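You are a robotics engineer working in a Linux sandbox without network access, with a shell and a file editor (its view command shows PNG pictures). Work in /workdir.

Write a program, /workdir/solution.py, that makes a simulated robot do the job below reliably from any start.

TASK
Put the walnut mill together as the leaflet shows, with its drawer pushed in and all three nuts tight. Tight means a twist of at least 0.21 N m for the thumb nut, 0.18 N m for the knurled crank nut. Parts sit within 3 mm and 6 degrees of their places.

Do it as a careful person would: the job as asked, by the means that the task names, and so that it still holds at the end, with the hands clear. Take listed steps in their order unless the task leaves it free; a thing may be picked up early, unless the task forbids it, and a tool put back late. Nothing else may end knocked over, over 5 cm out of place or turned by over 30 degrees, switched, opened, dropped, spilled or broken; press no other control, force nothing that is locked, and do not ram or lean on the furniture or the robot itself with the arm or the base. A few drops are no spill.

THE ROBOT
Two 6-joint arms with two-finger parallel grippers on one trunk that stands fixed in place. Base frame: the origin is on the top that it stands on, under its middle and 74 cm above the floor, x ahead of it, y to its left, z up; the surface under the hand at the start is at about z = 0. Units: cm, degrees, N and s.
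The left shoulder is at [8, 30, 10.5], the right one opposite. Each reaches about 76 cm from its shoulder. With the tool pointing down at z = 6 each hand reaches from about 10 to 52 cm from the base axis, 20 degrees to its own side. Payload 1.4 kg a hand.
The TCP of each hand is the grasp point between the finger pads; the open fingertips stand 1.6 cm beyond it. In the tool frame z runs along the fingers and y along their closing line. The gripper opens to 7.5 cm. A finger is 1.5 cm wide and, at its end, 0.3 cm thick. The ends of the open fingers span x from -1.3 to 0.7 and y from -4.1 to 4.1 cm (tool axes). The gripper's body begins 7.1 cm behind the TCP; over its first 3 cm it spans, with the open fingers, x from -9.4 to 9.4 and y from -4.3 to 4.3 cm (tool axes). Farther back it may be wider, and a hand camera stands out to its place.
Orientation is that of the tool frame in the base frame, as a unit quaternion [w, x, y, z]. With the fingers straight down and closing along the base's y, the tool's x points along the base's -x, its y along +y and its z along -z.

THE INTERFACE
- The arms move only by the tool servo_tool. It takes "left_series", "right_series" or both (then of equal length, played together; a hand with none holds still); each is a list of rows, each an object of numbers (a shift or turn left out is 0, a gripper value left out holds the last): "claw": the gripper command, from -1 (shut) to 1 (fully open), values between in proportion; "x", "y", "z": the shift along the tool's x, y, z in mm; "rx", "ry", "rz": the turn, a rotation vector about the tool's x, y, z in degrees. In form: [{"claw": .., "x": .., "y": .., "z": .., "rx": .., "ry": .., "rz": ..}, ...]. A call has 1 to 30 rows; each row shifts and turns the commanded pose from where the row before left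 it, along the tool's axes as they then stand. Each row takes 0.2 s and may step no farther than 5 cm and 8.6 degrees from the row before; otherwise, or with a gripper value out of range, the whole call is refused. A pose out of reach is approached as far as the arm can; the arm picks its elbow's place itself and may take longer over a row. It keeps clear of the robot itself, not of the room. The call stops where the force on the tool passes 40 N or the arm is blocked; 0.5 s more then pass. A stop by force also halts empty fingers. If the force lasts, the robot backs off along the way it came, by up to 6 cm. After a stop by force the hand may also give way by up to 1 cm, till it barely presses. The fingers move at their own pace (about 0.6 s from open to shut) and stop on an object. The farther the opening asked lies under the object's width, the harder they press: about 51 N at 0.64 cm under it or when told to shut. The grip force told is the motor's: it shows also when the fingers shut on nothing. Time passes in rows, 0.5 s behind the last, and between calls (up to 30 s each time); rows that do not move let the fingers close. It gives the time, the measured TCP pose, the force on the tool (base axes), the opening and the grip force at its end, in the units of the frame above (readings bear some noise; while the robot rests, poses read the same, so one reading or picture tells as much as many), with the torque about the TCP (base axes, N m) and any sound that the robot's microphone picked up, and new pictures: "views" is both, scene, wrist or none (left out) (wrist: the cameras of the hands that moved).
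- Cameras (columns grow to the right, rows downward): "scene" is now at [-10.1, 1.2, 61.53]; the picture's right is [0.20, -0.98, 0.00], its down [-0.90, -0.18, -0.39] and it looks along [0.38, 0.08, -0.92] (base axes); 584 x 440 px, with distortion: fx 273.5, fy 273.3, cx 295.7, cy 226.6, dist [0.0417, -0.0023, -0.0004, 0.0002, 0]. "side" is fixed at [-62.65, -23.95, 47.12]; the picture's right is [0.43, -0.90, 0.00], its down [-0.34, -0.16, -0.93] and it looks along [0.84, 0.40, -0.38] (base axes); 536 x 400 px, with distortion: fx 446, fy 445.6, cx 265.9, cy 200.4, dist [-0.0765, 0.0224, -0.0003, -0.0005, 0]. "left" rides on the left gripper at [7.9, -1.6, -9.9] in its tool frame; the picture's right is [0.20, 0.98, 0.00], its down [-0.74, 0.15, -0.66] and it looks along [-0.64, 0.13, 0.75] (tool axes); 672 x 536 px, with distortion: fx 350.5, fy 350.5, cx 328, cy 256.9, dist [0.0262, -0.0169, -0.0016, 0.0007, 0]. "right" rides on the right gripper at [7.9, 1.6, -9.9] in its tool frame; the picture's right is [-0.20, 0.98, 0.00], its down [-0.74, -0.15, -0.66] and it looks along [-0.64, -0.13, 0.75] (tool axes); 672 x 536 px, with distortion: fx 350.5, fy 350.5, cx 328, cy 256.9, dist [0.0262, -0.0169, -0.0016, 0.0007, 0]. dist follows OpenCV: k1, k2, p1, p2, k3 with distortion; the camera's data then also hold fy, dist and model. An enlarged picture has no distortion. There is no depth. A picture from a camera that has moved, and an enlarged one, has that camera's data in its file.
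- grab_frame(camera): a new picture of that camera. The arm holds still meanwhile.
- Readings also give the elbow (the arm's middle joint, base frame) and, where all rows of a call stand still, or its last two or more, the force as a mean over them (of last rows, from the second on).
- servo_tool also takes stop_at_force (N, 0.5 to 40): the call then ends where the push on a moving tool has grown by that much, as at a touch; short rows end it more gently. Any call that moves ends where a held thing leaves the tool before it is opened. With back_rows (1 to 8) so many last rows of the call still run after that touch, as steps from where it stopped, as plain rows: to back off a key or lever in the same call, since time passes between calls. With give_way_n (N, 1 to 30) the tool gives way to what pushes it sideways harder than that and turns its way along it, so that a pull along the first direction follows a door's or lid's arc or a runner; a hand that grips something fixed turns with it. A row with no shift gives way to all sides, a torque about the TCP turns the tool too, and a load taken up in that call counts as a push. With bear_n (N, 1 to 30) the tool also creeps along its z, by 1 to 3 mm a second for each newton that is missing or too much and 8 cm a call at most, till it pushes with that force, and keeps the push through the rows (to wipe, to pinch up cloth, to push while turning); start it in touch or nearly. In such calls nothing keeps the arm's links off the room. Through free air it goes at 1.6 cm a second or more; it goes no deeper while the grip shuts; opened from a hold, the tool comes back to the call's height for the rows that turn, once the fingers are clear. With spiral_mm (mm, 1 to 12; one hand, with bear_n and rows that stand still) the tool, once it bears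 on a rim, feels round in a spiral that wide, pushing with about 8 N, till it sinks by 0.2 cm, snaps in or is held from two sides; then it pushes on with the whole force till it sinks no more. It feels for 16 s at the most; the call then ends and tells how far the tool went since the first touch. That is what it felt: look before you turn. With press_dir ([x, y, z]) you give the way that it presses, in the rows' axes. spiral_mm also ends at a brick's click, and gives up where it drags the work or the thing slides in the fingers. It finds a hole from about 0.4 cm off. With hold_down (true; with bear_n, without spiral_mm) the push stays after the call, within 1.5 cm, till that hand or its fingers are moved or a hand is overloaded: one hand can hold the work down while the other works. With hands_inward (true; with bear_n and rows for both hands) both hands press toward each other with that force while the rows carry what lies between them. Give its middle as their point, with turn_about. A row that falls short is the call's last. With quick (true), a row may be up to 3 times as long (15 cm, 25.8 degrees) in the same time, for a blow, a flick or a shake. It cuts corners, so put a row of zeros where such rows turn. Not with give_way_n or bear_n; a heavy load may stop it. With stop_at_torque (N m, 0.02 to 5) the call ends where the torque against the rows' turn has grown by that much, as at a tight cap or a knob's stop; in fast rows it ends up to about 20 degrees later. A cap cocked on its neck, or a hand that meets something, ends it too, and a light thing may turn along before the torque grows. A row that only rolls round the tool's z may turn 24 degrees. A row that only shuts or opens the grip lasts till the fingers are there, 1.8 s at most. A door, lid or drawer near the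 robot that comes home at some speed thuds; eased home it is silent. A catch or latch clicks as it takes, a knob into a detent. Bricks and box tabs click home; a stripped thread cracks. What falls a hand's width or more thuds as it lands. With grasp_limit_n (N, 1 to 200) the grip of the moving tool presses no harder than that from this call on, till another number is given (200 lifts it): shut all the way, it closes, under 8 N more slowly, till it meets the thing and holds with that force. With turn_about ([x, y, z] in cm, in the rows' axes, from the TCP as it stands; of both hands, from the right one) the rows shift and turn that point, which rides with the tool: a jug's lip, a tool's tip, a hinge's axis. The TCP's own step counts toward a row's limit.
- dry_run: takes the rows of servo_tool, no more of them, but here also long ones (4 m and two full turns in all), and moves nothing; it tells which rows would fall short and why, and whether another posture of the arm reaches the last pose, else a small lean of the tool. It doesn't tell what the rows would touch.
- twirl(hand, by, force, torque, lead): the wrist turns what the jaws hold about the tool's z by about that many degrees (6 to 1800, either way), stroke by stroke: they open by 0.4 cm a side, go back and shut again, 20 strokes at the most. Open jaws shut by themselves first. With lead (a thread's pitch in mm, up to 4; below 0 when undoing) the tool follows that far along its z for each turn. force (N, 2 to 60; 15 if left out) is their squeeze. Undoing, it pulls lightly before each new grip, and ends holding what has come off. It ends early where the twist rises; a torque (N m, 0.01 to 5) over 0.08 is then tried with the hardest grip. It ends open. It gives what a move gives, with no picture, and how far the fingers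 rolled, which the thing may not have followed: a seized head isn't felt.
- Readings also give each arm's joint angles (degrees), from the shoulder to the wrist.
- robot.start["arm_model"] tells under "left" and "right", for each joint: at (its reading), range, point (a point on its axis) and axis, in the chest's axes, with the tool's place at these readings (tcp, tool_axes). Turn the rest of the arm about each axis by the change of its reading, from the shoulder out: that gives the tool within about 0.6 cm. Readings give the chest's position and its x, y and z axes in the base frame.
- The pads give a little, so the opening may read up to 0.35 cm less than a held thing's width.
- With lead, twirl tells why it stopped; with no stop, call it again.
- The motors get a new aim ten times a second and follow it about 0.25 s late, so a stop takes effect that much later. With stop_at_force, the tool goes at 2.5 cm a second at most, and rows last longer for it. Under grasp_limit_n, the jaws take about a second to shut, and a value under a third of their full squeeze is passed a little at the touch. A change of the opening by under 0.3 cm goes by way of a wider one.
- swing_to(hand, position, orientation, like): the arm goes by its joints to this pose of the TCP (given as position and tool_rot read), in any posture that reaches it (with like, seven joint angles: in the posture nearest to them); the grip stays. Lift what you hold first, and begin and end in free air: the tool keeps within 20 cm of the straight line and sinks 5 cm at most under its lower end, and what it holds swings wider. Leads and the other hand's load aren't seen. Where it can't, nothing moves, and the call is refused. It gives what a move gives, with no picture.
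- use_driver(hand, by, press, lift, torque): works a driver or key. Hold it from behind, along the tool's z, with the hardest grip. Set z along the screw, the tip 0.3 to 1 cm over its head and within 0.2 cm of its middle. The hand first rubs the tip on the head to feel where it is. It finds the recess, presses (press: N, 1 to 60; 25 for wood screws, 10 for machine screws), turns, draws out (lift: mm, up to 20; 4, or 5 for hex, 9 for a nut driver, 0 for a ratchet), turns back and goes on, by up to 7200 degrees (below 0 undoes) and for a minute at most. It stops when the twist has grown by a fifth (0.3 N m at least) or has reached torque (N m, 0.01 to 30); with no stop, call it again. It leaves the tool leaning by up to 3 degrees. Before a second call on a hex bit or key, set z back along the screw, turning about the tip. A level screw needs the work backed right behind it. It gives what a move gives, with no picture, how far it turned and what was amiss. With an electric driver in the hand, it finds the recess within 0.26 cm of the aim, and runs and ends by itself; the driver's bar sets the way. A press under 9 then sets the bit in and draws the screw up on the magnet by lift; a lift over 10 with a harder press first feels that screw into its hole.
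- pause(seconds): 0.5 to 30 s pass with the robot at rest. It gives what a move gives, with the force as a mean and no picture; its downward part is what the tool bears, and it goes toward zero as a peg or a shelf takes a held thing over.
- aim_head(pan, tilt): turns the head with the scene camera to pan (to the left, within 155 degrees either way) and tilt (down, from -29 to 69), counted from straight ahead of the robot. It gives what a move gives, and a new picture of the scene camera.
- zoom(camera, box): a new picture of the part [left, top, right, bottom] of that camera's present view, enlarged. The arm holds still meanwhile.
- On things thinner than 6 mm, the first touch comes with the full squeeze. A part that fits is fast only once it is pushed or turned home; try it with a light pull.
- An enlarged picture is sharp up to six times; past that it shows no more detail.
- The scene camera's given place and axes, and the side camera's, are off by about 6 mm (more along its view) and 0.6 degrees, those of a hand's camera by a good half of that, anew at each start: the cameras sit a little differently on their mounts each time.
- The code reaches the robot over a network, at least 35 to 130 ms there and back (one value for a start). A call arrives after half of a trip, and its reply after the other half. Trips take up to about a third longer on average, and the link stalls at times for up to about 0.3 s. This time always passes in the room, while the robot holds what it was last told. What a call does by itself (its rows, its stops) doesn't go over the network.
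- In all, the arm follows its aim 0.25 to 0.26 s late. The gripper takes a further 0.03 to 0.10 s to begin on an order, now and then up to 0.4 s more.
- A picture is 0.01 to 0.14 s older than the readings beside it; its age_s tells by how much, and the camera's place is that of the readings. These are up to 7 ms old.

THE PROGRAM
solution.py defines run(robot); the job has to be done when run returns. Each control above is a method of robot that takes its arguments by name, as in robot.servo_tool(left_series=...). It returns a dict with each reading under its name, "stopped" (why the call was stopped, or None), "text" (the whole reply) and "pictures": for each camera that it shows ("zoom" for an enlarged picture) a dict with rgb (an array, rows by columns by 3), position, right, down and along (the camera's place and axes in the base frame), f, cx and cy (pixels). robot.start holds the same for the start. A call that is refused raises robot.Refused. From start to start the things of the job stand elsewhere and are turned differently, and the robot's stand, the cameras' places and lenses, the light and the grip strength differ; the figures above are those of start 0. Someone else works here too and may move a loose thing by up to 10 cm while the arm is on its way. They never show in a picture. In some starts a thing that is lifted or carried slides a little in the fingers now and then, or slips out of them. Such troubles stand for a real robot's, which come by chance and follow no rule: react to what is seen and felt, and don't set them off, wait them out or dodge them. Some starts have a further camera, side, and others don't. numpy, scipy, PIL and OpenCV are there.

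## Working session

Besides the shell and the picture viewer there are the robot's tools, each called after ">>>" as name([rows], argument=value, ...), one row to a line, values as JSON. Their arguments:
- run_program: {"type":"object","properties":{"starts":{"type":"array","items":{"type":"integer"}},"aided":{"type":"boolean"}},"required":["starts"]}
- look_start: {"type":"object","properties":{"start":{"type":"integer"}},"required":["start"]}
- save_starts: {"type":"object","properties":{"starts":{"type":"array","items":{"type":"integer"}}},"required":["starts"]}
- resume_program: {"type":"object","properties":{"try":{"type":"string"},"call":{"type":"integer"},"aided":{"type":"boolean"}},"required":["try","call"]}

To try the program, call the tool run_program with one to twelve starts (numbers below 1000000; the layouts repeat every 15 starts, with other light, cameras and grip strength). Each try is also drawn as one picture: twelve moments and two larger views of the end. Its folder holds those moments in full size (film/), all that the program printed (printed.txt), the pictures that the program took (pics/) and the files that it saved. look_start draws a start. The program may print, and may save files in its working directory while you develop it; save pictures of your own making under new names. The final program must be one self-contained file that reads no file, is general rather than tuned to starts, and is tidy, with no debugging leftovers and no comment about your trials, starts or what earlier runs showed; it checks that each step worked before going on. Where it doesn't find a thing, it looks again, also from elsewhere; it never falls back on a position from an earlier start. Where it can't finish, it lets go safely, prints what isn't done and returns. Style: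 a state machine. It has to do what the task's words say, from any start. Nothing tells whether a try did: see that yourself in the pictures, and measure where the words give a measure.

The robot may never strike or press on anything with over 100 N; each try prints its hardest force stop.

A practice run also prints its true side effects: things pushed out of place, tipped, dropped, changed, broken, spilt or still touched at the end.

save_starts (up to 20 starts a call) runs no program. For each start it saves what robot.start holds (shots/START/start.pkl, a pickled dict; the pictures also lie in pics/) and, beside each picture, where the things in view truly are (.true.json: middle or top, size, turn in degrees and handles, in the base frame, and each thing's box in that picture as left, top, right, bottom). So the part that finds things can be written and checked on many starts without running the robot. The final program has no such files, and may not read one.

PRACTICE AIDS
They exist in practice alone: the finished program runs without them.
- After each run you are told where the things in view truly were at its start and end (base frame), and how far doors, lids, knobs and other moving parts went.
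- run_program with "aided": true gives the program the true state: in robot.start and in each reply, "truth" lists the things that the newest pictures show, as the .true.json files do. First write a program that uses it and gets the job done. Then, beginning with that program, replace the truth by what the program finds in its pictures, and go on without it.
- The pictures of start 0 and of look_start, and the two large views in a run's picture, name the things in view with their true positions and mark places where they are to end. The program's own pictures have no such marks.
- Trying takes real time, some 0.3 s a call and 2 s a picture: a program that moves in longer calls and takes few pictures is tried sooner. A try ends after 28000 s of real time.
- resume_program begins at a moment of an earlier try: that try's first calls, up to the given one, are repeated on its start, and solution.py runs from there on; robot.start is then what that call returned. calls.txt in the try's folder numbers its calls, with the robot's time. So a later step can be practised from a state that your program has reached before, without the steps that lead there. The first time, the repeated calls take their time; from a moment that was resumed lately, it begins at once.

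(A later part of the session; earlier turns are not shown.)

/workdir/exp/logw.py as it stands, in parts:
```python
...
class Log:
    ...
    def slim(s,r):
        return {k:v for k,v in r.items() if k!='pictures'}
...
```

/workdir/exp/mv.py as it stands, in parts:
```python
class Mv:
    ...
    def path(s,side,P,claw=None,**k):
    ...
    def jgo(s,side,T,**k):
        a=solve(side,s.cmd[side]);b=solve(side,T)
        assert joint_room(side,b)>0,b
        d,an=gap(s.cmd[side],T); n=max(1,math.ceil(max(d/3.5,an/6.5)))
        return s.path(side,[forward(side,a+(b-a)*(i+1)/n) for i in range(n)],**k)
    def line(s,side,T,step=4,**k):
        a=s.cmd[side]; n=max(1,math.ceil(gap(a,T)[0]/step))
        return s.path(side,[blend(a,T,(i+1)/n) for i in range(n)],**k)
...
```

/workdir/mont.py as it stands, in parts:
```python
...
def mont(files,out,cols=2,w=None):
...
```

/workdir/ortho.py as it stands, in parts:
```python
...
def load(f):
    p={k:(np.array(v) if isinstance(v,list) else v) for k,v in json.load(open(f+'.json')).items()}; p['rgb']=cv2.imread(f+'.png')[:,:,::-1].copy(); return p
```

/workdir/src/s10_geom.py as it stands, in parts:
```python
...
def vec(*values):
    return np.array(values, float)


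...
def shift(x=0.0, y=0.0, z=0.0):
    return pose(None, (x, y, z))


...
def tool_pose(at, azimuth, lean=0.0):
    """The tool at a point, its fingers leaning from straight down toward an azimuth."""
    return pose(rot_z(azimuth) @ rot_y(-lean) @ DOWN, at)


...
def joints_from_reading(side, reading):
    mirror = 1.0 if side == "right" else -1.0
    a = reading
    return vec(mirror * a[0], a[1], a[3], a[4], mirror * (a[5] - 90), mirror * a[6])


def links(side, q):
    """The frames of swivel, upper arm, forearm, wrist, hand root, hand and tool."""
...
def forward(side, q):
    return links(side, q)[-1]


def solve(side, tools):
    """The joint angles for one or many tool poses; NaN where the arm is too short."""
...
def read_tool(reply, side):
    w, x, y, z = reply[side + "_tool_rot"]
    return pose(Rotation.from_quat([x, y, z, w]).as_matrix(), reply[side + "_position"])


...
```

```bash
cd /workdir && cat dev.py && cat exp/logw.py exp/mv.py exp/e4.py && cat /tmp/c1.py /tmp/c2.py /tmp/c3.py
```

```text
import glob,pickle,json,sys
for f in sorted(glob.glob('/workdir/src/s*.py')): exec(compile(open(f).read(),f,'exec'))
from mont import mont
from scipy.spatial import cKDTree
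np.set_printoptions(precision=2,suppress=True,linewidth=170)
def load(f):
    p={k:(np.array(v) if isinstance(v,list) else v) for k,v in json.load(open(f+'.json')).items()}; p['rgb']=cv2.imread(f+'.png')[:,:,::-1].copy(); return p
def campose(p):
    u,_,v=np.linalg.svd(np.array([p['right'],p['down'],p['along']]).T); return pose(u@v,p['position'])
def mkpic(p,parent=None,frame=None):
    rgb=p['rgb']
    if 'dist' in p:
        K=np.array([[p['f'],0,p['cx']],[0,p['fy'],p['cy']],[0,0,1]]);K2=K.copy();K2[1,1]=p['f']
        rgb=cv2.undistort(rgb,K,np.array(p['dist']),None,K2)
    if frame is None:
        frame=Frame(); frame.put(campose(p),parent)
    P=Picture(rgb,p['f'],(p['cx'],p['cy']),frame)
    if 'dist' in p: P.masked[:6]=P.masked[-6:]=1; P.masked[:,:6]=P.masked[:,-6:]=1
    return P
def draw(P,sights,k=1.5,txt=''):
    im=cv2.resize((255*(P.rgb[:,:,::-1]/255)**.6).astype(np.uint8),None,fx=k,fy=k,interpolation=cv2.INTER_CUBIC)
    for s in sights:
        if s.picture is not P: continue
        px=(P.project(apply(s.body.world,s.points))[0]+.5)*k-.5
        for (u,v),m in zip(np.clip(px,-9,9000),s.matched): cv2.circle(im,(int(u*8),int(v*8)),8,(0,255,0) if m else (0,0,255),-1,cv2.LINE_AA,3)
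    cv2.putText(im,txt,(4,18),0,.6,(0,255,255),1,cv2.LINE_AA)
    return im
def calibrate(make,par,fits,bodies,iters=4,sig=.2,width=1.5,fixed=()):
    names=[n for n in par if n not in fixed]; p0=dict(par)
    for it in range(iters):
        sh=make(**par)
        for b in bodies: b.shape=sh
        alt=[make(**{**par,n:par[n]+.01}) for n in names]
        H=np.eye(len(names))/sig**2; g=-np.array([par[n]-p0[n] for n in names])/sig**2
        for F in fits:
            F.look(); F.refine((2*width,width))
            A=[];y=[];W=[]
            for s in F.sights:
                px,sl,sc=s.linearise(F.loose); s.probe(px,int(4*width)+3); miss,lk=s.match(px,np.hypot(width,.012*sc))
                rows=np.einsum("nc,nck->nk",s.normal,sl); J=np.zeros((len(px),len(names)))
                if s.body in bodies:
                    eye=apply(inverse(s.body.world),s.picture.camera.place)
                    def at(shape):
                        P,T,_=shape.edges(eye)
                        d,i=cKDTree(np.c_[P,.3*T]).query(np.c_[s.points,.3*s.tangents],k=4)
                        D=P[i]-s.points[:,None]; Tm=T[i]+s.tangents[:,None]; Tm/=np.linalg.norm(Tm,axis=2,keepdims=True)+1e-9
                        D-=(D*Tm).sum(2,keepdims=True)*Tm
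                        D=D[np.arange(len(D)),np.linalg.norm(D,axis=2).argmin(1)]
                        ok=np.linalg.norm(D,axis=1)<.03
                        return ((s.picture.project(apply(s.body.world,s.points+D))[0]-px)*s.normal).sum(1),ok
                    b0,ok0=at(sh)
                    for k,a in enumerate(alt):
                        b1,ok=at(a); J[:,k]=(b1-b0)/.01*ok*ok0
                A.append(np.c_[J,rows]);y.append(miss);W.append(lk/(lk+.2)/(2*np.hypot(.6,.02*sc))**2)
            if not A: continue
            A=np.vstack(A);y=np.concatenate(y);W=np.concatenate(W);n=len(names)
            N=A.T@(A*W[:,None]);b=A.T@(W*y); N[n:,n:]+=np.eye(len(N)-n); b[n:]-=F.state
            K=N[:n,n:]@np.linalg.inv(N[n:,n:]); H+=N[:n,:n]-K@N[n:,:n]; g+=b[:n]-K@b[n:]
        d=np.linalg.solve(H,g)
        for n,v in zip(names,d): par[n]+=v
    sd=np.sqrt(np.diag(np.linalg.inv(H)))
    print(', '.join(f'{n}={par[n]:.3f}({s*1000:.0f})' for n,s in zip(names,sd)))
    return par

import pickle
class Log:
    def __init__(s,robot):
        s.r=robot; s.start=robot.start; s.Refused=robot.Refused; s.L=[('start',{},s.slim(robot.start),time.time())]; s.last=robot.start
    def slim(s,r):
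        return {k:v for k,v in r.items() if k!='pictures'}
    def __getattr__(s,n):
        f=getattr(s.r,n)
        def g(**k):
            r=f(**k); s.L.append((n,k,s.slim(r),time.time()))
            if 'left_position' in r: s.last=r
            return r
        return g
    def save(s): pickle.dump(s.L,open('log.pkl','wb'))
def run(robot):
    np.set_printoptions(precision=2,suppress=True,linewidth=170)
    L=Log(robot)
    try: main(L)
    finally: L.save()
class Mv:
    def __init__(s,R):
        s.R=R; s.cmd={}
        for side in SIDES:
            T=read_tool(R.start,side)
            s.swing(side,T)
    def swing(s,side,T):
        x,y,z,w=Rotation.from_matrix(T[:3,:3]).as_quat()
        r=s.R.swing_to(hand=side,position=[float(v) for v in T[:3,3]],orientation=[float(v) for v in (w,x,y,z)])
        s.cmd[side]=T.copy(); return r
    def path(s,side,P,claw=None,**k):
        rows=[];a=s.cmd[side]
        for b in P:
            d,an=gap(a,b); n=max(1,math.ceil(max(d/4.5,an/8)))
            c=a
            for i in range(n):
                e=blend(a,b,(i+1)/n); rows.append(row_between(c,e)); c=e
            a=b
        if claw is not None: rows[0]['claw']=claw
        for i in range(0,len(rows),30):
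            r=s.R.servo_tool(**{side+'_series':rows[i:i+30]},**k)
            if r['stopped']: print('STOP',r['stopped']); s.cmd[side]=read_tool(r,side); return r
        s.cmd[side]=a
        return r
    def jgo(s,side,T,**k):
        a=solve(side,s.cmd[side]);b=solve(side,T)
        assert joint_room(side,b)>0,b
        d,an=gap(s.cmd[side],T); n=max(1,math.ceil(max(d/3.5,an/6.5)))
        return s.path(side,[forward(side,a+(b-a)*(i+1)/n) for i in range(n)],**k)
    def line(s,side,T,step=4,**k):
        a=s.cmd[side]; n=max(1,math.ceil(gap(a,T)[0]/step))
        return s.path(side,[blend(a,T,(i+1)/n) for i in range(n)],**k)
def proj(p,X):
    d=np.asarray(X,float)-p['position']
    c=np.array([d@p['right'],d@p['down'],d@p['along']])
    return p['f']*c[0]/c[2]+p['cx'],p['f']*c[1]/c[2]+p['cy'],c[2]
def main(R):
    out=[]
    for s in SIDES:
        out.append(('fingers',s,R.slim(R.last),R.zoom(camera=s,box=[168,120,504,388])['pictures']['zoom']))
    M=Mv(R)
    for s in SIDES:
        q=solve(s,M.cmd[s]); M.jgo(s,forward(s,vec(q[0],-35,100,55,0,0)))
    p=R.aim_head(pan=0,tilt=60)['pictures']['scene']
    out.append(('whole','scene',R.slim(R.last),p))
    H,W=p['rgb'].shape[:2]
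    xs=np.linspace(max(0,p['cx']-1.05*p['f']),min(W,p['cx']+1.05*p['f']),4); ys=np.linspace(max(0,p['cy']-.7*p['f']),min(H,p['cy']+.8*p['f']),4)
    for i in range(3):
        for j in range(3):
            b=[int(max(0,xs[j]-3)),int(max(0,ys[i]-3)),int(min(W,xs[j+1]+3)),int(min(H,ys[i+1]+3))]
            out.append(('tile','scene',R.slim(R.last),R.zoom(camera='scene',box=b)['pictures']['zoom']))
    pickle.dump(out,open('shots.pkl','wb'))
    print(round(time.time()-R.L[0][3]),round(R.L[0][3]%1000))
exec(open('/workdir/dev.py').read())
def make(pw,pd,pz,pt,px,bw,bd,fz,yc,ow,oz,sz,cz,co,ci,nw,pr,tr,hr,so,si,ph,tz):
    hole=Lathe((hr,5),(hr,11))
    return Shape(box(7.5,(yc-9,yc+9),(0,fz)),box(bw,bd,(fz,pt),cuts=[box(ow,(-7,5),(fz-.01,oz)),hole]),box(pw,pd,(pt,pz),cuts=[hole]),
      Lathe((co,pz),(co,cz),cuts=[Lathe((ci,pz),(ci,cz)),box(nw,4,(pz,cz+.001))]),Lathe((so,6.5),(so,sz),cuts=[Lathe((si,6.5),(si,sz))]),
      Lathe((hr+.1,pt),(hr+.1,pz),cuts=[Lathe((hr,pt),(hr,pz))]),
      *[Lathe((pr,pz),(pr,tz),(tr,tz),(tr,ph-.1),(tr-.1,ph),at=shift(s*px)) for s in (1,-1)])
par=dict(pw=6.86,pd=6.42,pz=9.67,pt=9.25,px=5.37,bw=6.3,bd=6.0,fz=1.5,yc=-2.6,ow=4.74,oz=6.04,sz=7.72,cz=10.41,co=3.46,ci=2.74,nw=.48,pr=.4,tr=.39,hr=2.0,so=.9,si=.45,ph=18.8,tz=16.5)
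sh=make(**par)
S=pickle.load(open('runs/008_start0/shots.pkl','rb'))
B=Body(sh,flat_pose(28.7,10,-131)@shift(y=2.6))
fits=[];ims=[]
t0=time.time()
for i,s in enumerate(S):
    if s[0]!='base' or i==0: continue
    if s[1]=='scene':
        P=mkpic(s[4]); F=Fit([(P,B)],{P.camera:[.5,.5,.8,.5,.5,.5]}).search()
    elif 'dist' in s[4]:
        T=Frame(read_tool(s[3],s[1])); P=mkpic(s[4],T); P.masked[330:]=1
        F=Fit([(P,B)],{T:[.8,.8,.8,3,3,3]}).search()
        F.pairs.append((mkpic(S[i+1][4],frame=P.camera),B)); F.look(); F.refine()
    else: continue
    print(i,s[1],round(F.support(),2),F.state*list(F.loose.values())[0],joints_from_reading(s[1],s[3][s[1]+'_joint angles']) if s[1]!='scene' else '')
    fits.append(F)
print(time.time()-t0)
calibrate(make,par,[F for F in fits if F.support()>.5],[B],fixed=('ph','tz'))
mont([draw(F.pairs[0][0],F.sights,1,'%.2f'%F.support()) for F in fits],'/tmp/a.png',5,400)
exec(open('/workdir/dev.py').read())
def nut(ro,rt,ri,rb,zb,zc): return Shape(Lathe((rb,0),(rb,zb),(ro,zb),(ro,zc),(rt,1.4),cuts=[Lathe((ri,0),(ri,1.4))]))
def bushing(ri,rb,zb,ch): return Shape(Lathe((rb,0),(rb,zb),(1.3,zb),(1.3,2.1-ch),(1.3-ch,2.1),cuts=[Lathe((ri,0),(ri,2.1))]))
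def ring(ri,lw,lh,lz,ro): return Shape(Lathe((ro,0),(ro,2),cuts=[Lathe((ri,0),(ri,2))]),box(lw,(2.5,3.3),(lz,lh)),box(lw,(-3.3,-2.5),(lz,lh)))
def hopper(ro,zo,zc,ri,zi,rt,rn): return Shape(Lathe((ro,0),(ro,zo),(rn,zo),(4.3,zc),(4.3,5.4),cuts=[Lathe((ri,0),(ri,zi),(rt,zc),(rt,5.4))]))
def bridge(rh,rc): return Shape(box(6.8,1.5,(0,1),cuts=[Lathe((r,0),(r,1),at=shift(x)) for x,r in ((-5.4,rh),(0,rc),(5.4,rh))]))
def crank(sq,hh,aw,ah,ax,ae,kx,k0,k1,k2,z1,z2): return Shape(Lathe((1.3,0),(1.3,hh),cuts=[box(sq,sq,(0,hh))]),box((ax,ae),aw,(0,ah)),Lathe((k0,ah),(k1,z1),(k1,z2),(k2,4.4),at=shift(kx)))
def drawer(w,L,h,t,ft,fz,kz,kr,kl,sr,fl): 
    return Shape(box(w,(6.65-L,6.65),(0,h),cuts=[box(w-t,(6.65-L+t,6.65-t),(fl,h))]),box(5.2,(6.65-L-ft,6.65-L),(fz,4.5)),Lathe((kr,-6.65),(kr,-6.65+kl),(sr,-6.65+kl),(sr,6.65-L-ft),at=shift(z=kz)@rot_x(-90)))
D={'thumb nut':(nut,dict(ro=1.48,rt=1.44,ri=.46,rb=1.1,zb=.3,zc=1.3),16,0),'knurled crank nut':(nut,dict(ro=1.28,rt=1.24,ri=.36,rb=1.,zb=.3,zc=1.3),18,0),
'brass bushing':(bushing,dict(ri=.65,rb=.88,zb=.9,ch=.04),14,0),'burr ring':(ring,dict(ri=1.85,lw=.42,lh=.7,lz=0,ro=2.6),10,0),
'mill hopper':(hopper,dict(ro=3.1,zo=1.2,zc=4.4,ri=2.7,zi=1.2,rt=4.0,rn=3.0),12,0),'bridge bar':(bridge,dict(rh=.5,rc=.95),13,0),
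'mill crank':(crank,dict(sq=.42,hh=.7,aw=.9,ah=.6,ax=1.1,ae=8.9,kx=8.2,k0=.7,k1=1.3,k2=.75,z1=2.2,z2=3.7),15,-4.1),
'nut drawer':(drawer,dict(w=4.5,L=10.4,h=4,t=.5,ft=.8,fz=0,kz=2.4,kr=.9,kl=.9,sr=.45,fl=.4),9,0)}
ims=[]
SS=[pickle.load(open(f'runs/007_start{k}/shots.pkl','rb')) for k in (11,26)]
S8=pickle.load(open('runs/008_start0/shots.pkl','rb'))
for n,(mk,par,zi,ox) in D.items():
    t=[t for t in SS[0][0][3]['truth']+pickle.load(open('runs/007_start11/log.pkl','rb'))[0][2]['truth'] if t['name']==n]
    t=min(t,key=lambda t:t['centre'][0])
    B=Body(mk(**par),flat_pose(*t['centre'][:2],t['yaw'])@shift(ox)); fits=[]; Bs=[B]
    P=mkpic(load(f'runs/003_start11/pics/0{zi:02d}_zoom')); fits.append(Fit([(P,B)],{B:[1.5,1.5,.5,.5,.5,1]}).search())
    for S in SS:
        for s in S:
            if s[0]==n and ('dist' in s[4])==(n=='nut drawer'):
                B=Body(mk(**par),flat_pose(*t['centre'][:2],t['yaw'])@shift(ox)); Bs.append(B)
                T=Frame(read_tool(s[3],s[1])); P=mkpic(s[4],T)
                fits.append(Fit([(P,B)],{T:[.8,.8,.8,3,3,3]}).search())
    t=[t for t in pickle.load(open('runs/008_start0/log.pkl','rb'))[0][2]['truth'] if t['name']==n][-1]
    for i in {'nut drawer':[1,2,32],'mill hopper':[34,28],'brass bushing':[2],'burr ring':[28],'thumb nut':[35]}.get(n,[]):
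        B=Body(mk(**par),flat_pose(*t['centre'][:2],t['yaw'])); Bs.append(B); s=S8[i]
        if s[1]=='scene': fits.append(Fit([(mkpic(s[4]),B)],{B:[1,1,.7,.5,.5,1]}).search())
        else:
            T=Frame(read_tool(s[3],s[1])); P=mkpic(s[4],T); T.local=T.local@pose(turn((.45,1.4,-3.55)),(.88,-.45,-.18))
            fits.append(Fit([(P,B)],{T:[.3,.3,.3,.6,.6,.6]}).search())
    print(n,[round(F.support(),2) for F in fits],end=' ')
    calibrate(mk,par,fits,Bs,iters=2,width=4); calibrate(mk,par,fits,Bs)
    for F in fits[::2]:
        P=F.pairs[0][0]; px=P.project(F.pairs[0][1].corners)[0]; lo=np.maximum(px.min(0)-10,0); hi=np.minimum(px.max(0)+10,P.size); k=min(390/(hi-lo)); im=draw(P,F.sights,k)
        ims.append(im[int(lo[1]*k):int(hi[1]*k),int(lo[0]*k):int(hi[0]*k)])
mont(ims,'/tmp/a.png',5)
exec(open('/workdir/dev.py').read())
def make(a0,a1,a2,b0,b1,b2,t0,t1,t2,i1,i2,z1,z2):
    secs=[(1.6,a0,b0,0,t0),(z1,a1,b1,i1,t1),(z2,a2,b2,i2,t2)]
    out=[]
    for s in (1,-1):
        P=[[(a,s*(3.75+i),z),(b,s*(3.75+i),z),(b,s*(3.75+t),z),(a,s*(3.75+t),z)] for z,a,b,i,t in secs]
        out+=[Prism(P[0],P[1]),Prism(P[1],P[2])]
    return Shape(*out)
par=dict(a0=.6,a1=.68,a2=.8,b0=-.55,b1=-2.8,b2=-6.,t0=.2,t1=.85,t2=2.8,i1=.05,i2=.35,z1=-.9,z2=-4.6)
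B=Body(make(**par)); fits=[]
for n in range(15):
    d=pickle.load(open(f'shots/{n}/start.pkl','rb'))
    for s in SIDES:
        P=mkpic(d['pictures'][s]); P.camera.local=inverse(read_tool(d,s))@P.camera.local; P.masked[350:]=1
        if n<2: print(P.camera.local[:3,3],rotvec_of(P.camera.local))
        pairs=[(P,B)]
        try:
            z=pickle.load(open(f'runs/009_start{n}/shots.pkl','rb'))[SIDES.index(s)][3]; pairs.append((mkpic(z,frame=P.camera),B))
        except FileNotFoundError: pass
        fits.append(Fit(pairs,{P.camera:[.2,.2,.3,.25,.25,.25]}).search())
calibrate(make,par,fits,[B],iters=3,width=4,fixed=('z2',))
calibrate(make,par,fits,[B],iters=3,fixed=('z2',))
X=np.array([F.state*[.2,.2,.3,.25,.25,.25] for F in fits]); print(X[::2].mean(0),X[1::2].mean(0),X.std(0),np.array([F.support() for F in fits]))
exec(open('ortho.py').read())
S=pickle.load(open('runs/009_start4/shots.pkl','rb'))
ims=[draw(F.pairs[k][0],F.sights,1) for F in fits[:2] for k in (0,1)]
ims+=[plane(S[i][3],vec(0,0,.2),vec(0,-1,0),vec(1,0,0),r,(-8,12),27) for i,r in ((10,(-12,12)),(11,(17,42)))]
mont(ims,'/tmp/a.png',3)
```

View /workdir/start0/pics/000_scene.png

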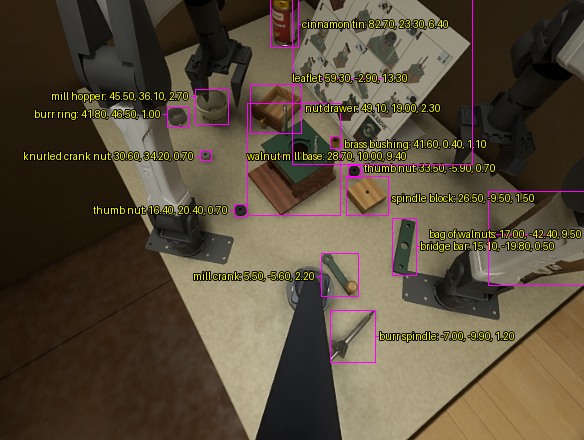

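```bash
cd /workdir && mkdir -p keep && cp /tmp/c1.py /tmp/c2.py /tmp/c3.py keep/ && cat ortho.py mont.py && ls runs runs/003_start11/pics runs/008_start0 && python3 -c "
import pickle,glob
for n in range(15):
    f=glob.glob(f'runs/00[379]_start{n}/log.pkl')
    if f: T=pickle.load(open(sorted(f)[-1],'rb'))[0][2]['truth']
    else:
        import json
        T=[]
        for g in glob.glob(f'shots/{n}/pics/*.true.json'):
            j=json.load(open(g)); j=j if isinstance(j,list) else j.get('things',j)
            for t in j:
                if not any(t['name']==u['name'] and t['centre']==u['centre'] for u in T): T.append(t)
    print(n,'; '.join('%s %.0f,%.0f,%d'%(t['name'].split()[-1][:6],*t['centre'][:2],t['yaw']) for t in T))
"
```

```text
exec(open('src/s10_geom.py').read())
import pickle
from mont import mont
def prj(p,X):
    d=np.asarray(X,float)-p['position']
    x=d@p['right']/(d@p['along']);y=d@p['down']/(d@p['along'])
    if 'dist' in p:
        k=p['dist'];r2=x*x+y*y;s=1+k[0]*r2+k[1]*r2*r2
        x,y=x*s+2*k[2]*x*y+k[3]*(r2+2*x*x),y*s+k[2]*(r2+2*y*y)+2*k[3]*x*y
    return np.stack([p['f']*x+p['cx'],p.get('fy',p['f'])*y+p['cy']],-1)
def plane(p,O,U,V,ur,vr,k=60,gam=.6):
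    u=np.arange(ur[0],ur[1],1/k);v=np.arange(vr[1],vr[0],-1/k)
    X=O+u[None,:,None]*U+v[:,None,None]*V
    m=prj(p,X).astype(np.float32)
    im=cv2.remap((255*(p['rgb'][:,:,::-1]/255)**gam).astype(np.uint8),m[...,0],m[...,1],cv2.INTER_CUBIC)
    for a in range(int(ur[0]),int(ur[1])+1):
        for b in range(int(vr[0]),int(vr[1])+1):
            cv2.circle(im,(int((a-ur[0])*k),int((vr[1]-b)*k)),1,(0,0,255),-1)
        cv2.putText(im,str(a),(int((a-ur[0])*k)-4,12),0,.4,(0,255,255))
    for b in range(int(vr[0]),int(vr[1])+1): cv2.putText(im,str(b),(0,int((vr[1]-b)*k)+4),0,.4,(0,255,255))
    return im
import json
def load(f):
    p={k:(np.array(v) if isinstance(v,list) else v) for k,v in json.load(open(f+'.json')).items()}; p['rgb']=cv2.imread(f+'.png')[:,:,::-1].copy(); return p
import sys,cv2,numpy as np
def mont(files,out,cols=2,w=None):
    ims=[cv2.imread(f) if isinstance(f,str) else f for f in files]
    if w: ims=[cv2.resize(i,(w,int(i.shape[0]*w/i.shape[1])),interpolation=cv2.INTER_AREA if w<i.shape[1] else cv2.INTER_CUBIC) for i in ims]
    H=max(i.shape[0] for i in ims);W=max(i.shape[1] for i in ims)
    rows=(len(ims)+cols-1)//cols
    M=np.zeros((rows*H,cols*W,3),np.uint8)
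    for k,i in enumerate(ims):
        i=i.copy()
        if isinstance(files[k],str): cv2.putText(i,files[k].split('/')[-1][:-4],(3,14),0,0.5,(0,255,255),1)
        M[k//cols*H:k//cols*H+i.shape[0],k%cols*W:k%cols*W+i.shape[1]]=i
    cv2.imwrite(out,M)
if __name__=='__main__':
    mont(sys.argv[4:],sys.argv[1],int(sys.argv[2]),int(sys.argv[3]) or None)
runs:
002_start11
003_start11
004_start11
005_start11
006_start11
006_start26
006_start41
007_start11
007_start26
008_start0
009_start0
009_start1
009_start10
009_start13
009_start14
009_start2
009_start3
009_start4
009_start5
009_start6
009_start7
009_start8

runs/003_start11/pics:
000_left.json
000_left.png
000_right.json
000_right.png
000_scene.json
000_scene.png
000_side.json
000_side.png
001_scene.json
001_scene.png
002_zoom.json
002_zoom.png
003_zoom.json
003_zoom.png
004_zoom.json
004_zoom.png
005_zoom.json
005_zoom.png
006_zoom.json
006_zoom.png
007_scene.json
007_scene.png
008_zoom.json
008_zoom.png
009_zoom.json
009_zoom.png
010_zoom.json
010_zoom.png
011_zoom.json
011_zoom.png
012_zoom.json
012_zoom.png
013_zoom.json
013_zoom.png
014_zoom.json
014_zoom.png
015_zoom.json
015_zoom.png
016_zoom.json
016_zoom.png
017_zoom.json
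017_zoom.png
018_zoom.json
018_zoom.png
019_zoom.json
019_zoom.png

runs/008_start0:
calls.txt
film
film.png
log.pkl
pics
printed.txt
shots.pkl
solution.py
0 base 29,10,-131; drawer 49,19,-114; ring 42,46,126; spindl -7,-10,51; hopper 46,36,-45; bar 15,-20,-7; bushin 42,0,-69; crank 6,-6,-136; nut 16,20,61; nut 34,-6,-134; nut 31,34,67; walnut 17,-42,-147; block 26,-10,-135; leafle 59,-3,-138; tin 83,23,-124
1 base 29,15,85; drawer 42,29,-131; ring 56,34,-82; spindl 10,6,49; hopper 61,22,-38; bar 18,-21,-132; bushin 39,-1,-131; crank 4,-18,43; nut 20,3,-137; nut 23,-4,-144; nut 44,5,14; walnut 17,-42,-147; block 26,-10,-135; leafle 49,-12,-141; tin 83,23,-124
2 base 17,-5,-67; drawer 28,17,-94; ring 35,38,146; spindl 46,-25,160; hopper 43,4,-32; bar 20,-38,-90; bushin 14,14,-138; crank 47,-42,-117; nut 33,-21,65; nut 21,-49,-134; nut 17,8,73; block 41,-22,-92; tin 57,40,-79; walnut 57,-53,-102; leafle 62,-5,-90
3 base 35,4,128; drawer 53,46,-70; ring 45,31,67; spindl 22,21,120; hopper 66,18,-32; bar 13,-13,-14; bushin 65,40,149; crank -6,-10,-27; nut 29,-26,-150; nut 14,10,34; nut 44,18,-1; block 26,-10,-135; walnut 17,-42,-147; leafle 54,-10,-131; tin 83,23,-124
4 base 19,19,-87; drawer 42,38,162; ring 45,7,77; spindl 10,-13,126; hopper 66,33,-13; bar 20,-25,63; bushin 27,3,-60; crank 32,-5,132; nut 33,9,-168; nut 37,-1,65; nut 14,-11,-116; walnut 17,-42,-147; block 26,-10,-135; leafle 56,-9,-132; tin 83,23,-124
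5 base 29,19,171; drawer 53,28,-141; ring 64,22,-54; spindl 16,-5,-156; hopper 61,41,67; bar 9,-18,-71; bushin 30,41,-103; crank 45,3,13; nut 26,-17,-95; nut 34,0,-52; nut 50,18,127; walnut 20,-39,-147; block 30,-6,-135; leafle 57,-9,-132; tin 2,-60,-124
6 base 31,20,-98; drawer 41,41,-65; ring 68,32,18; spindl 30,-12,74; hopper 73,19,-107; bar 22,-12,124; bushin 50,52,42; crank 32,-29,46; nut 46,9,124; nut 16,9,63; nut 34,-0,93; walnut 20,-39,-147; block 30,-6,-135; leafle 57,-10,-135; tin 2,-60,-124
7 base 42,8,150; drawer 44,36,-153; ring 26,26,71; spindl 25,15,127; hopper 64,30,124; bar 37,-27,169; bushin 37,26,-28; crank 14,-5,54; nut 16,6,120; nut 7,-14,100; nut 17,23,-54; walnut 20,-39,-147; block 30,-6,-135; leafle 60,-6,-138; tin 2,-60,-124
8 base 16,14,-86; drawer 24,35,132; ring 7,53,113; spindl 44,22,36; hopper 46,55,89; bar 39,-7,-95; bushin 40,40,-121; crank 14,-8,102; nut 32,23,91; nut 47,12,-80; nut 54,-3,84; walnut 57,-23,-102; leafle 62,22,-91; block 40,7,-90; tin 59,-50,-79; baklav 36,-58,-60
9 base 30,10,50; drawer 52,22,123; ring 58,37,133; spindl 16,18,142; hopper 66,28,-37; bar 21,-22,-101; bushin 47,35,-161; crank 8,-7,-81; nut 9,3,-143; nut -3,-10,122; nut 19,2,33; walnut 17,-42,-147; block 26,-10,-135; leafle 55,-7,-128; tin 83,23,-124
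10 base 34,25,61; drawer 57,44,-177; ring 40,42,55; spindl 36,4,-121; hopper 49,12,115; bar 4,-14,37; bushin 50,30,-111; crank 17,-3,23; nut 18,-14,20; nut 40,4,-9; nut 33,-22,52; walnut 20,-39,-147; block 30,-6,-135; leafle 60,-5,-132; tin 2,-60,-124
11 base 19,-11,-86; drawer 18,11,85; ring 44,6,74; spindl 20,-29,51; hopper 34,20,-101; bar 44,-38,96; bushin 32,38,-22; crank 30,-33,-80; nut 40,-3,-21; nut 43,-14,-55; nut 37,-16,4; block 40,-23,-90; tin 57,40,-79; walnut 57,-53,-102; leafle 62,-5,-87
12 base 27,12,-139; drawer 37,28,141; ring 55,45,3; spindl 9,-10,112; hopper 52,18,-98; bar 30,-16,46; bushin 54,34,80; crank 15,-15,75; nut 44,4,-44; nut 16,1,-62; nut 42,-1,-2; walnut 17,-42,-147; block 26,-10,-135; leafle 53,-14,-133; tin 83,23,-124
13 base 40,-3,2; drawer 23,-4,106; ring 20,9,-95; spindl 27,13,-13; hopper 4,12,100; bar 65,-8,51; bushin 31,-17,4; crank 54,-5,105; nut 62,7,-66; nut 49,18,-39; nut 38,11,42; leafle 34,35,0; block 53,10,0; tin -10,27,11
14 base 21,18,6; drawer 21,40,124; ring 21,61,-107; spindl 42,38,-35; hopper 44,57,125; bar 37,-7,109; bushin 30,51,111; crank 49,-4,-77; nut 36,24,124; nut 44,18,-15; nut 22,2,-118; walnut 57,-23,-102; baklav 43,-58,-60; baklav 23,-58,-60; block 40,7,-90; tray 33,-66,-90
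```

```bash
cd /workdir && python3 mont.py /tmp/a.png 3 600 runs/003_start11/pics/00{2,3,4,5,6,8}_zoom.png
```

```text
(no output)
```

View /tmp/a.png

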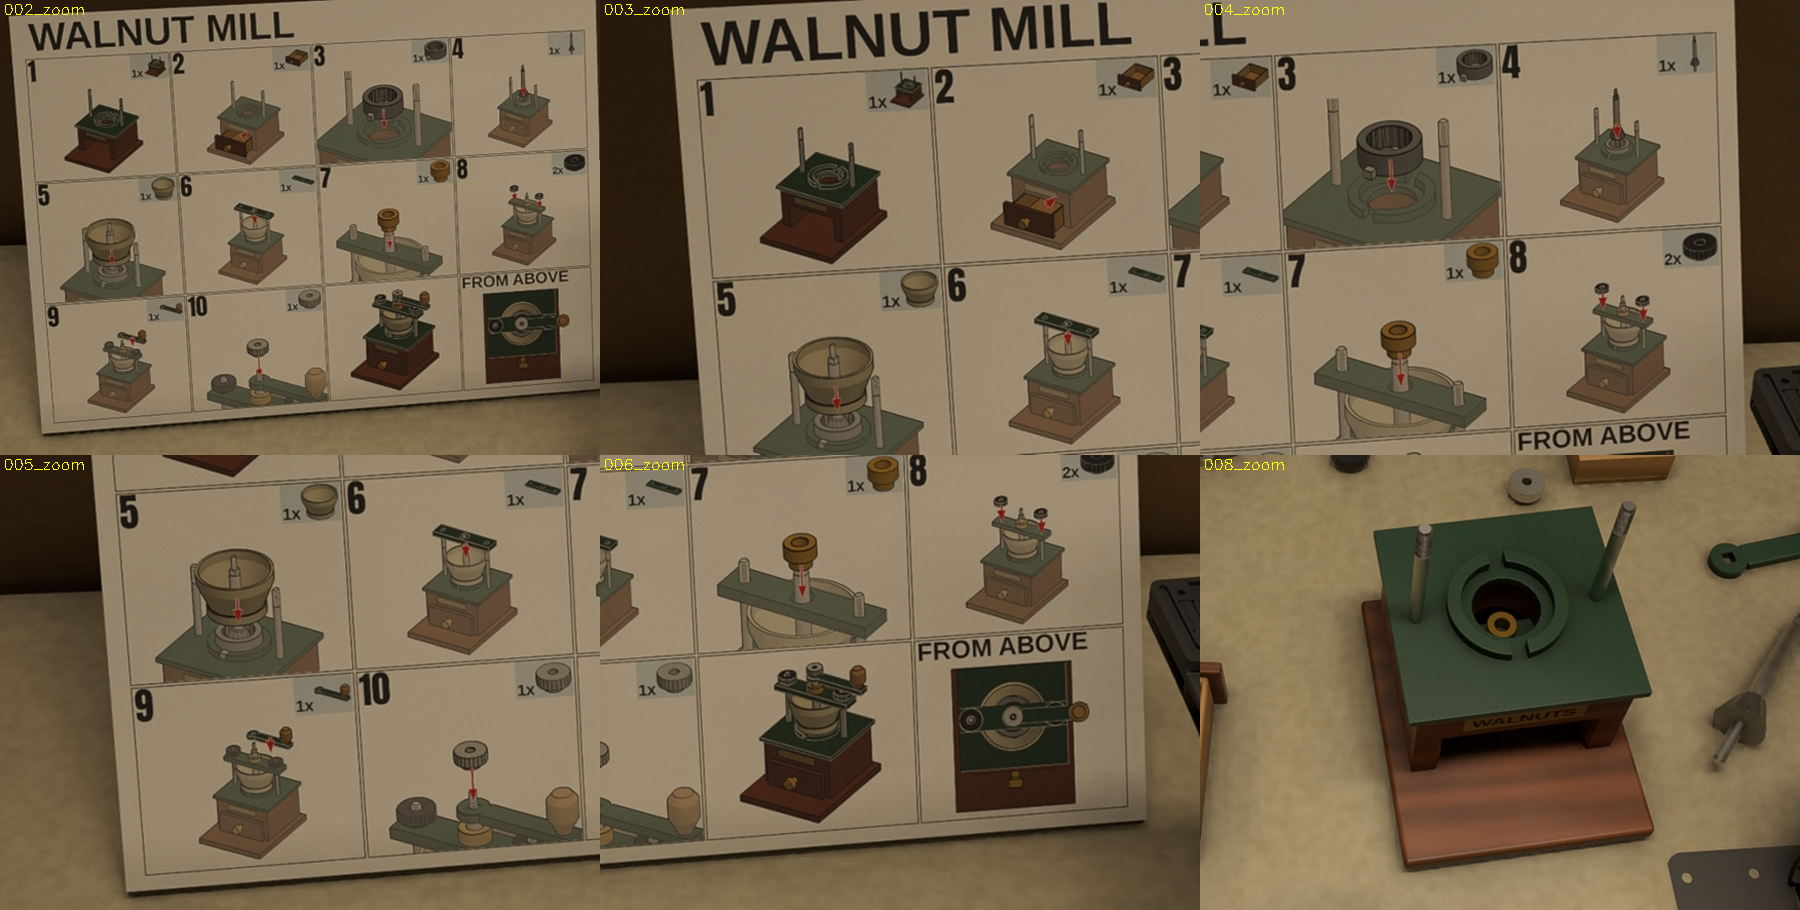

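```bash
cd /workdir && cat > exp/e5.py <<'EOF'
def main(R):
    M=Mv(R); s='left'; out=[]
    M.jgo('right',forward('right',vec(0,-35,100,55,0,0)))
    T=tool_pose((33,20,24),-20,32); M.jgo(s,T); q0=solve(s,T)
    def go(tag,P,**k):
        r=M.path(s,P,**k); out.append((tag,P[-1].copy(),R.slim(r)))
    for i in range(6): go('still',[T])
    for d in list(np.arange(0,1.21,.15))+list(np.arange(1.05,-1.21,-.15))+list(np.arange(-1.05,.61,.15)):
        go('joint',[forward(s,q0+d*vec(1,1,-1,1,1,1))])
    for ax in range(3):
        for d in list(np.arange(0,.41,.05))+list(np.arange(.35,-.41,-.05))+list(np.arange(-.35,.01,.05)):
            v=np.zeros(3);v[ax]=d
            go('cart%d'%ax,[shift(*v)@T])
    for i in range(8):
        go('up',[shift(z=2)@T]); go('down',[shift(z=2-.25*k)@T for k in range(1,9)])
    for i in range(8):
        go('up',[shift(z=2)@T]); go('downfast',[T])
    rng=np.random.default_rng(1)
    for i in range(8):
        go('off',[shift(*rng.normal(size=3))@T])
        go('dither',[forward(s,q0+(-1)**(k//2)*.8*(1-(k//2)/8)*vec(1,1,-1,1,1,1)) for k in range(18)])
    pickle.dump(out,open('shots.pkl','wb'))
    print(round(time.time()-R.L[0][3]),len(R.L))
EOF
cat src/s10_geom.py exp/mv.py exp/e5.py exp/logw.py > solution.py
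```

```text
(no output)
```

>>> run_program(starts=[11,26], aided=true)

```text
start 11: the program ran to its end; ended at 199 s after 194 calls; force stops 0; side effects: none; picture: runs/010_start11/film.png
truly, at the start (base frame, cm): walnut mill base middle [18.8, -11.2, 9.4], turned -86.0 degrees; nut drawer middle [17.6, 11.4, 2.3], turned 85.0 degrees; burr ring middle [43.6, 6.5, 1.0], turned 74.0 degrees; burr spindle middle [19.9, -28.7, 1.2], turned 51.0 degrees; mill hopper middle [34.1, 20.0, 2.7], turned -101.0 degrees; bridge bar middle [44.3, -38.4, 0.5], turned 96.0 degrees; brass bushing middle [32.4, 37.6, 1.1], turned -22.0 degrees; mill crank middle [30.2, -33.0, 2.2], turned -80.0 degrees; thumb nut middle [40.5, -3.3, 0.7], turned -21.0 degrees; thumb nut middle [42.6, -14.0, 0.7], turned -55.0 degrees; knurled crank nut middle [36.6, -15.9, 0.7], turned 4.0 degrees; spindle block middle [40.5, -23.0, 1.5], turned -90.0 degrees; cinnamon tin middle [57.0, 40.0, 6.4], turned -79.0 degrees; bag of walnuts middle [57.0, -53.0, 9.5], turned -102.0 degrees; leaflet middle [61.8, -5.3, 13.3], turned -87.0 degrees
truly, at the end (base frame, cm): walnut mill base middle [18.8, -11.2, 9.4], turned -86.0 degrees; nut drawer middle [17.6, 11.4, 2.3], turned 85.0 degrees; burr ring middle [43.6, 6.5, 1.0], turned 74.0 degrees; burr spindle middle [19.9, -28.7, 1.2], turned 51.0 degrees; mill hopper middle [34.1, 20.0, 2.7], turned -101.0 degrees; bridge bar middle [44.3, -38.4, 0.5], turned 96.0 degrees; brass bushing middle [32.4, 37.6, 1.1], turned -22.0 degrees; mill crank middle [30.2, -33.0, 2.2], turned -80.0 degrees; thumb nut middle [40.5, -3.3, 0.7], turned -21.0 degrees; thumb nut middle [42.6, -14.0, 0.7], turned -55.0 degrees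; knurled crank nut middle [36.6, -15.9, 0.7], turned 4.0 degrees; spindle block middle [40.5, -23.0, 1.5], turned -90.0 degrees; cinnamon tin middle [57.0, 40.0, 6.4], turned -79.0 degrees; leaflet middle [61.8, -5.3, 13.3], turned -87.0 degrees; bag of walnuts middle [57.0, -53.0, 9.5], turned -102.0 degrees
165 195

start 26: the program ran to its end; ended at 193 s after 194 calls; force stops 0; side effects: none; picture: runs/010_start26/film.png
truly, at the start (base frame, cm): walnut mill base middle [18.8, -11.2, 9.4], turned -86.0 degrees; nut drawer middle [17.6, 11.4, 2.3], turned 85.0 degrees; burr ring middle [43.6, 6.5, 1.0], turned 74.0 degrees; burr spindle middle [19.9, -28.7, 1.2], turned 51.0 degrees; mill hopper middle [34.1, 20.0, 2.7], turned -101.0 degrees; bridge bar middle [44.3, -38.4, 0.5], turned 96.0 degrees; brass bushing middle [32.4, 37.6, 1.1], turned -22.0 degrees; mill crank middle [30.2, -33.0, 2.2], turned -80.0 degrees; thumb nut middle [40.5, -3.3, 0.7], turned -21.0 degrees; thumb nut middle [42.6, -14.0, 0.7], turned -55.0 degrees; knurled crank nut middle [36.6, -15.9, 0.7], turned 4.0 degrees; spindle block middle [40.5, -23.0, 1.5], turned -90.0 degrees; cinnamon tin middle [57.0, 40.0, 6.4], turned -79.0 degrees; bag of walnuts middle [57.0, -53.0, 9.5], turned -102.0 degrees; leaflet middle [61.8, -5.3, 13.3], turned -87.0 degrees
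truly, at the end (base frame, cm): walnut mill base middle [18.8, -11.2, 9.4], turned -86.0 degrees; nut drawer middle [17.6, 11.4, 2.3], turned 85.0 degrees; burr ring middle [43.6, 6.5, 1.0], turned 74.0 degrees; burr spindle middle [19.9, -28.7, 1.2], turned 51.0 degrees; mill hopper middle [34.1, 20.0, 2.7], turned -101.0 degrees; bridge bar middle [44.3, -38.4, 0.5], turned 96.0 degrees; brass bushing middle [32.4, 37.6, 1.1], turned -22.0 degrees; mill crank middle [30.2, -33.0, 2.2], turned -80.0 degrees; thumb nut middle [40.5, -3.3, 0.7], turned -21.0 degrees; thumb nut middle [42.6, -14.0, 0.7], turned -55.0 degrees; knurled crank nut middle [36.6, -15.9, 0.7], turned 4.0 degrees; spindle block middle [40.5, -23.0, 1.5], turned -90.0 degrees; cinnamon tin middle [57.0, 40.0, 6.4], turned -79.0 degrees; leaflet middle [61.8, -5.3, 13.3], turned -87.0 degrees; bag of walnuts middle [57.0, -53.0, 9.5], turned -102.0 degrees
153 195
```

```bash
cd /workdir && python3 -c "import matplotlib" ; cat > plot.py <<'EOF'
def plot(series,w=620,h=300,title='',xs=None,lim=None):
    im=np.full((h,w,3),255,np.uint8); A=np.array(series,float)
    if A.ndim==1: A=A[:,None]
    lo,hi=lim or (np.nanmin(A),np.nanmax(A)); hi=max(hi,lo+1e-6)
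    xs=np.arange(len(A)) if xs is None else np.array(xs,float)
    X=lambda x:int(45+(x-xs.min())/max(np.ptp(xs),1e-9)*(w-55)); Y=lambda y:int(h-18-(y-lo)/(hi-lo)*(h-40))
    def ticks(a,b):
        s=10**math.floor(math.log10((b-a)/3+1e-12)); s*= 5 if (b-a)/s>18 else 2 if (b-a)/s>8 else 1
        return np.arange(math.ceil(a/s),math.floor(b/s)+1)*s
    for t in ticks(lo,hi): cv2.line(im,(45,Y(t)),(w,Y(t)),(150,)*3 if abs(t)<1e-9 else (225,)*3); cv2.putText(im,'%g'%round(t,4),(2,Y(t)+4),0,.38,(0,0,0))
    for t in ticks(xs.min(),xs.max()): cv2.line(im,(X(t),20),(X(t),h-18),(225,)*3); cv2.putText(im,'%g'%round(t,4),(X(t)-8,h-4),0,.38,(0,0,0))
    C=[(0,0,220),(0,160,0),(220,0,0),(200,0,200),(0,150,230),(0,0,0),(200,200,0)]
    for k in range(A.shape[1]):
        P=[(X(x),Y(np.clip(y,lo,hi))) for x,y in zip(xs,A[:,k]) if np.isfinite(y)]
        cv2.polylines(im,[np.array(P)],False,C[k%7],1,cv2.LINE_AA)
        for p in P: cv2.circle(im,p,1,C[k%7],-1)
    cv2.putText(im,title,(50,14),0,.45,(0,0,0)); return im
EOF
echo "exec(open('/workdir/plot.py').read())" >> dev.py
cat > /tmp/t.py <<'EOF'
exec(open('/workdir/dev.py').read())
ims=[]
for n in (11,26):
    S=pickle.load(open(f'runs/010_start{n}/shots.pkl','rb'))
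    E=np.array([(read_tool(r,'left')[:3,3]-T[:3,3])*10 for t,T,r in S])
    Q=np.array([solve('left',read_tool(r,'left'))-solve('left',T) for t,T,r in S])
    Q2=np.array([joints_from_reading('left',r['left_joint angles'])-solve('left',T) for t,T,r in S])
    ims+=[plot(E,900,300,'read-cmd mm xyz'),plot(Q,900,300,'joints (IK of read)')]
    if n==11: ims+=[plot([r['left_ft_force'] for t,T,r in S],900,300,'force'),plot(Q2,900,300,'joints read')]
mont(ims,'/tmp/a.png',2)
print(S[3][2]['text'])
EOF
python3 /tmp/t.py
```

```text
clock: 9.2
left_position: [32.99, 19.91, 23.93]
left_tool_rot: [0.268, 0.167, 0.948, -0.05]
left_ft_force: [1.4, -0.3, 1.5]
left_mean force: [1.36, -0.07, 1.09]
left_torque: [-0.03, 0.04, -0.02]
left_gripper_width: 7.51
left_finger_force: 0.0
left_joint angles: [20.4, -11.1, 0.0, 90.8, 68.7, 89.8, 0.4]
left_elbow: [3.09, 31.1, 36.4]
right_position: [31.05, -29.99, 32.11]
right_tool_rot: [0.498, -0.001, 0.867, 0.001]
right_ft_force: [-1.4, -0.4, 0.9]
right_mean force: [-0.29, -1.12, 0.34]
right_torque: [0.01, 0.04, 0.02]
right_gripper_width: 7.51
right_finger_force: 0.1
right_joint angles: [-0.2, -35.0, 0.0, 99.8, 55.4, 89.8, -0.1]
right_elbow: [-7.11, -30.0, 32.11]
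left joints allow a turn about the tool's z of: [120.0, -120.0]
chest position: [0.0, -0.0, 10.49]
chest axes: [[1.0, 0.0, 0.0], [0.0, 1.0, 0.0], [0.0, 0.0, 1.0]]
head pan, tilt: [-2.9, 60.4]Traceback (most recent call last):
  File "<string>", line 1, in <module>
    import matplotlib
ModuleNotFoundError: No module named 'matplotlib'
```

View /tmp/a.png

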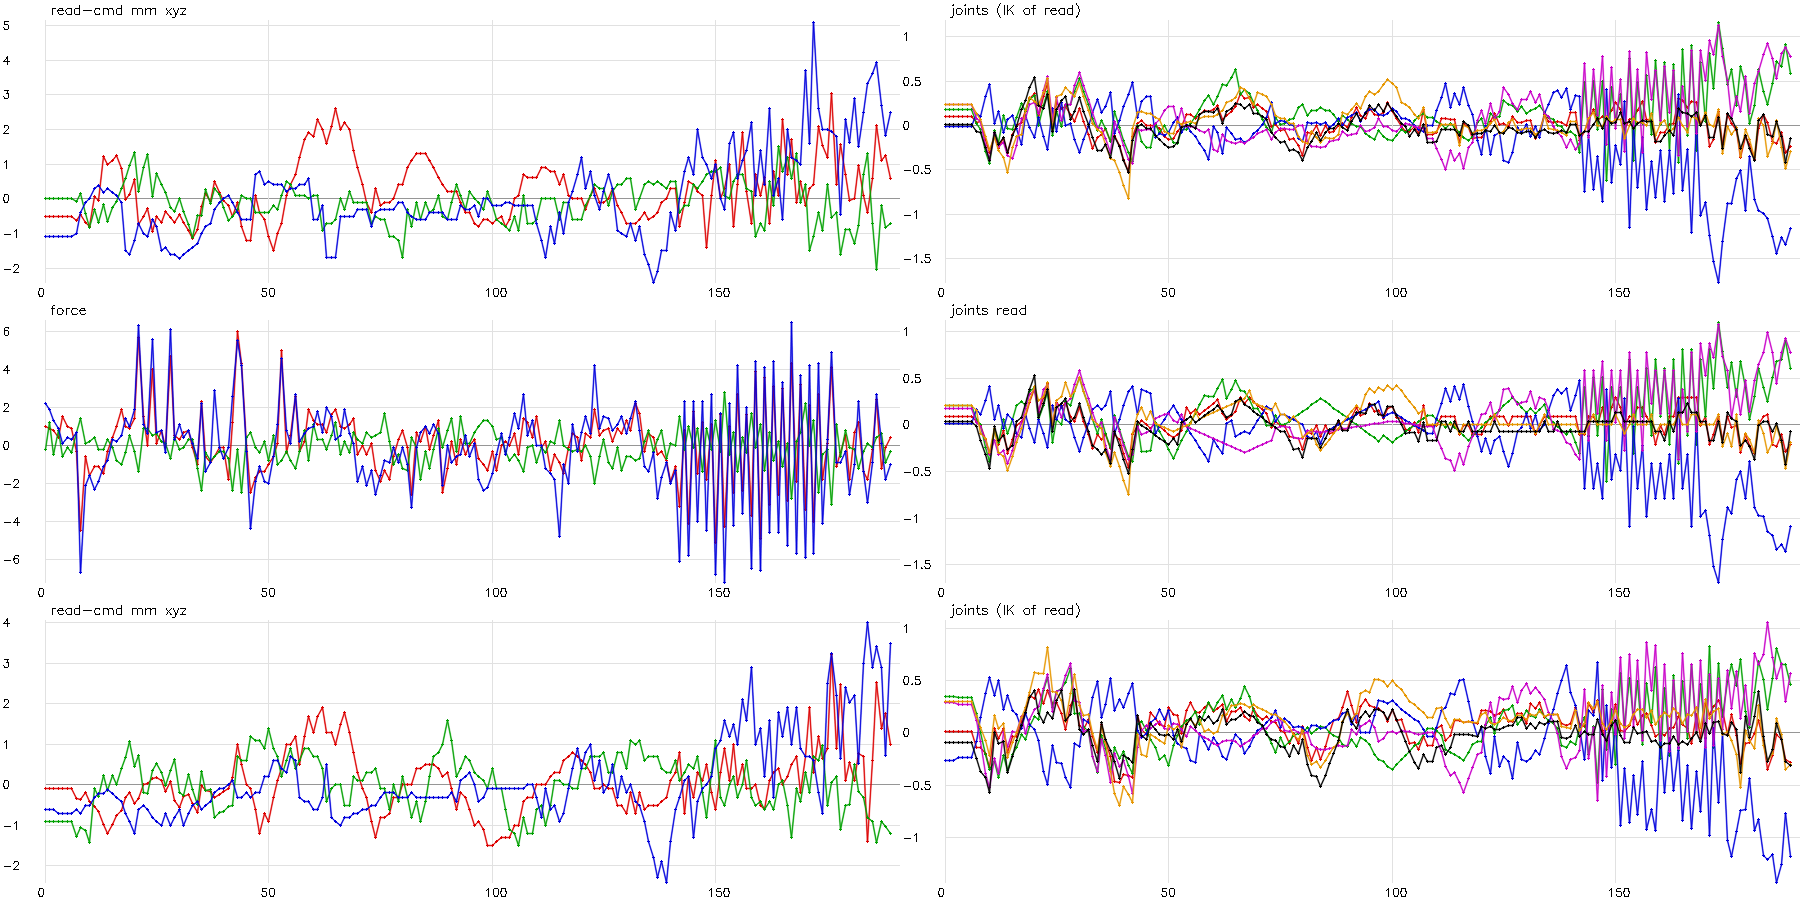

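```bash
cd /workdir && cat >> src/s10_geom.py <<'EOF'


def jacobian(side, q):
    """The tool's shift (cm) and turn (degrees), in base axes, for a degree of each joint."""
    *frames, tool = links(side, q)
    axes = np.array([sign * f[:3, k] for f, k, sign in zip(frames, (2, 1, 1, 1, 0, 2), (1, 1, 1, 1, -1, -1))])
    arms = tool[:3, 3] - np.array([f[:3, 3] for f in frames])
    return np.vstack([np.radians(np.cross(axes, arms)).T, axes.T])
EOF
cat > /tmp/t.py <<'EOF'
exec(open('/workdir/dev.py').read())
ims=[]
for n in (11,26):
    S=pickle.load(open(f'runs/010_start{n}/shots.pkl','rb'))
    Q=np.array([solve('left',read_tool(r,'left'))-solve('left',T) for t,T,r in S])
    tau=np.array([jacobian('left',solve('left',T)).T@np.r_[np.degrees(r['left_ft_force'])/100,r['left_torque']] for t,T,r in S])
    K=[np.polyfit(Q[:140,j],tau[:140,j],1)[0]*57.3 for j in range(6)]; print(np.array(K), [round(np.corrcoef(Q[:140,j],tau[:140,j])[0,1],2) for j in range(6)])
    if n==11:
      for j in range(6): ims.append(plot(np.c_[Q[:,j],tau[:,j]/[80,80,80,10,10,10][j]*57.3],900,230,f'joint {j} lag (red) tau/K (green)'))
mont(ims,'/tmp/a.png',2)
EOF
python3 /tmp/t.py
```

```text
[ 27.73 -26.24  62.84 -27.48  -9.48   8.72] [np.float64(0.4), np.float64(-0.26), np.float64(0.27), np.float64(-0.22), np.float64(-0.35), np.float64(0.47)]
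[ 18.69 -27.48  77.31 -39.54  -7.06   7.42] [np.float64(0.31), np.float64(-0.39), np.float64(0.51), np.float64(-0.41), np.float64(-0.28), np.float64(0.47)]
```

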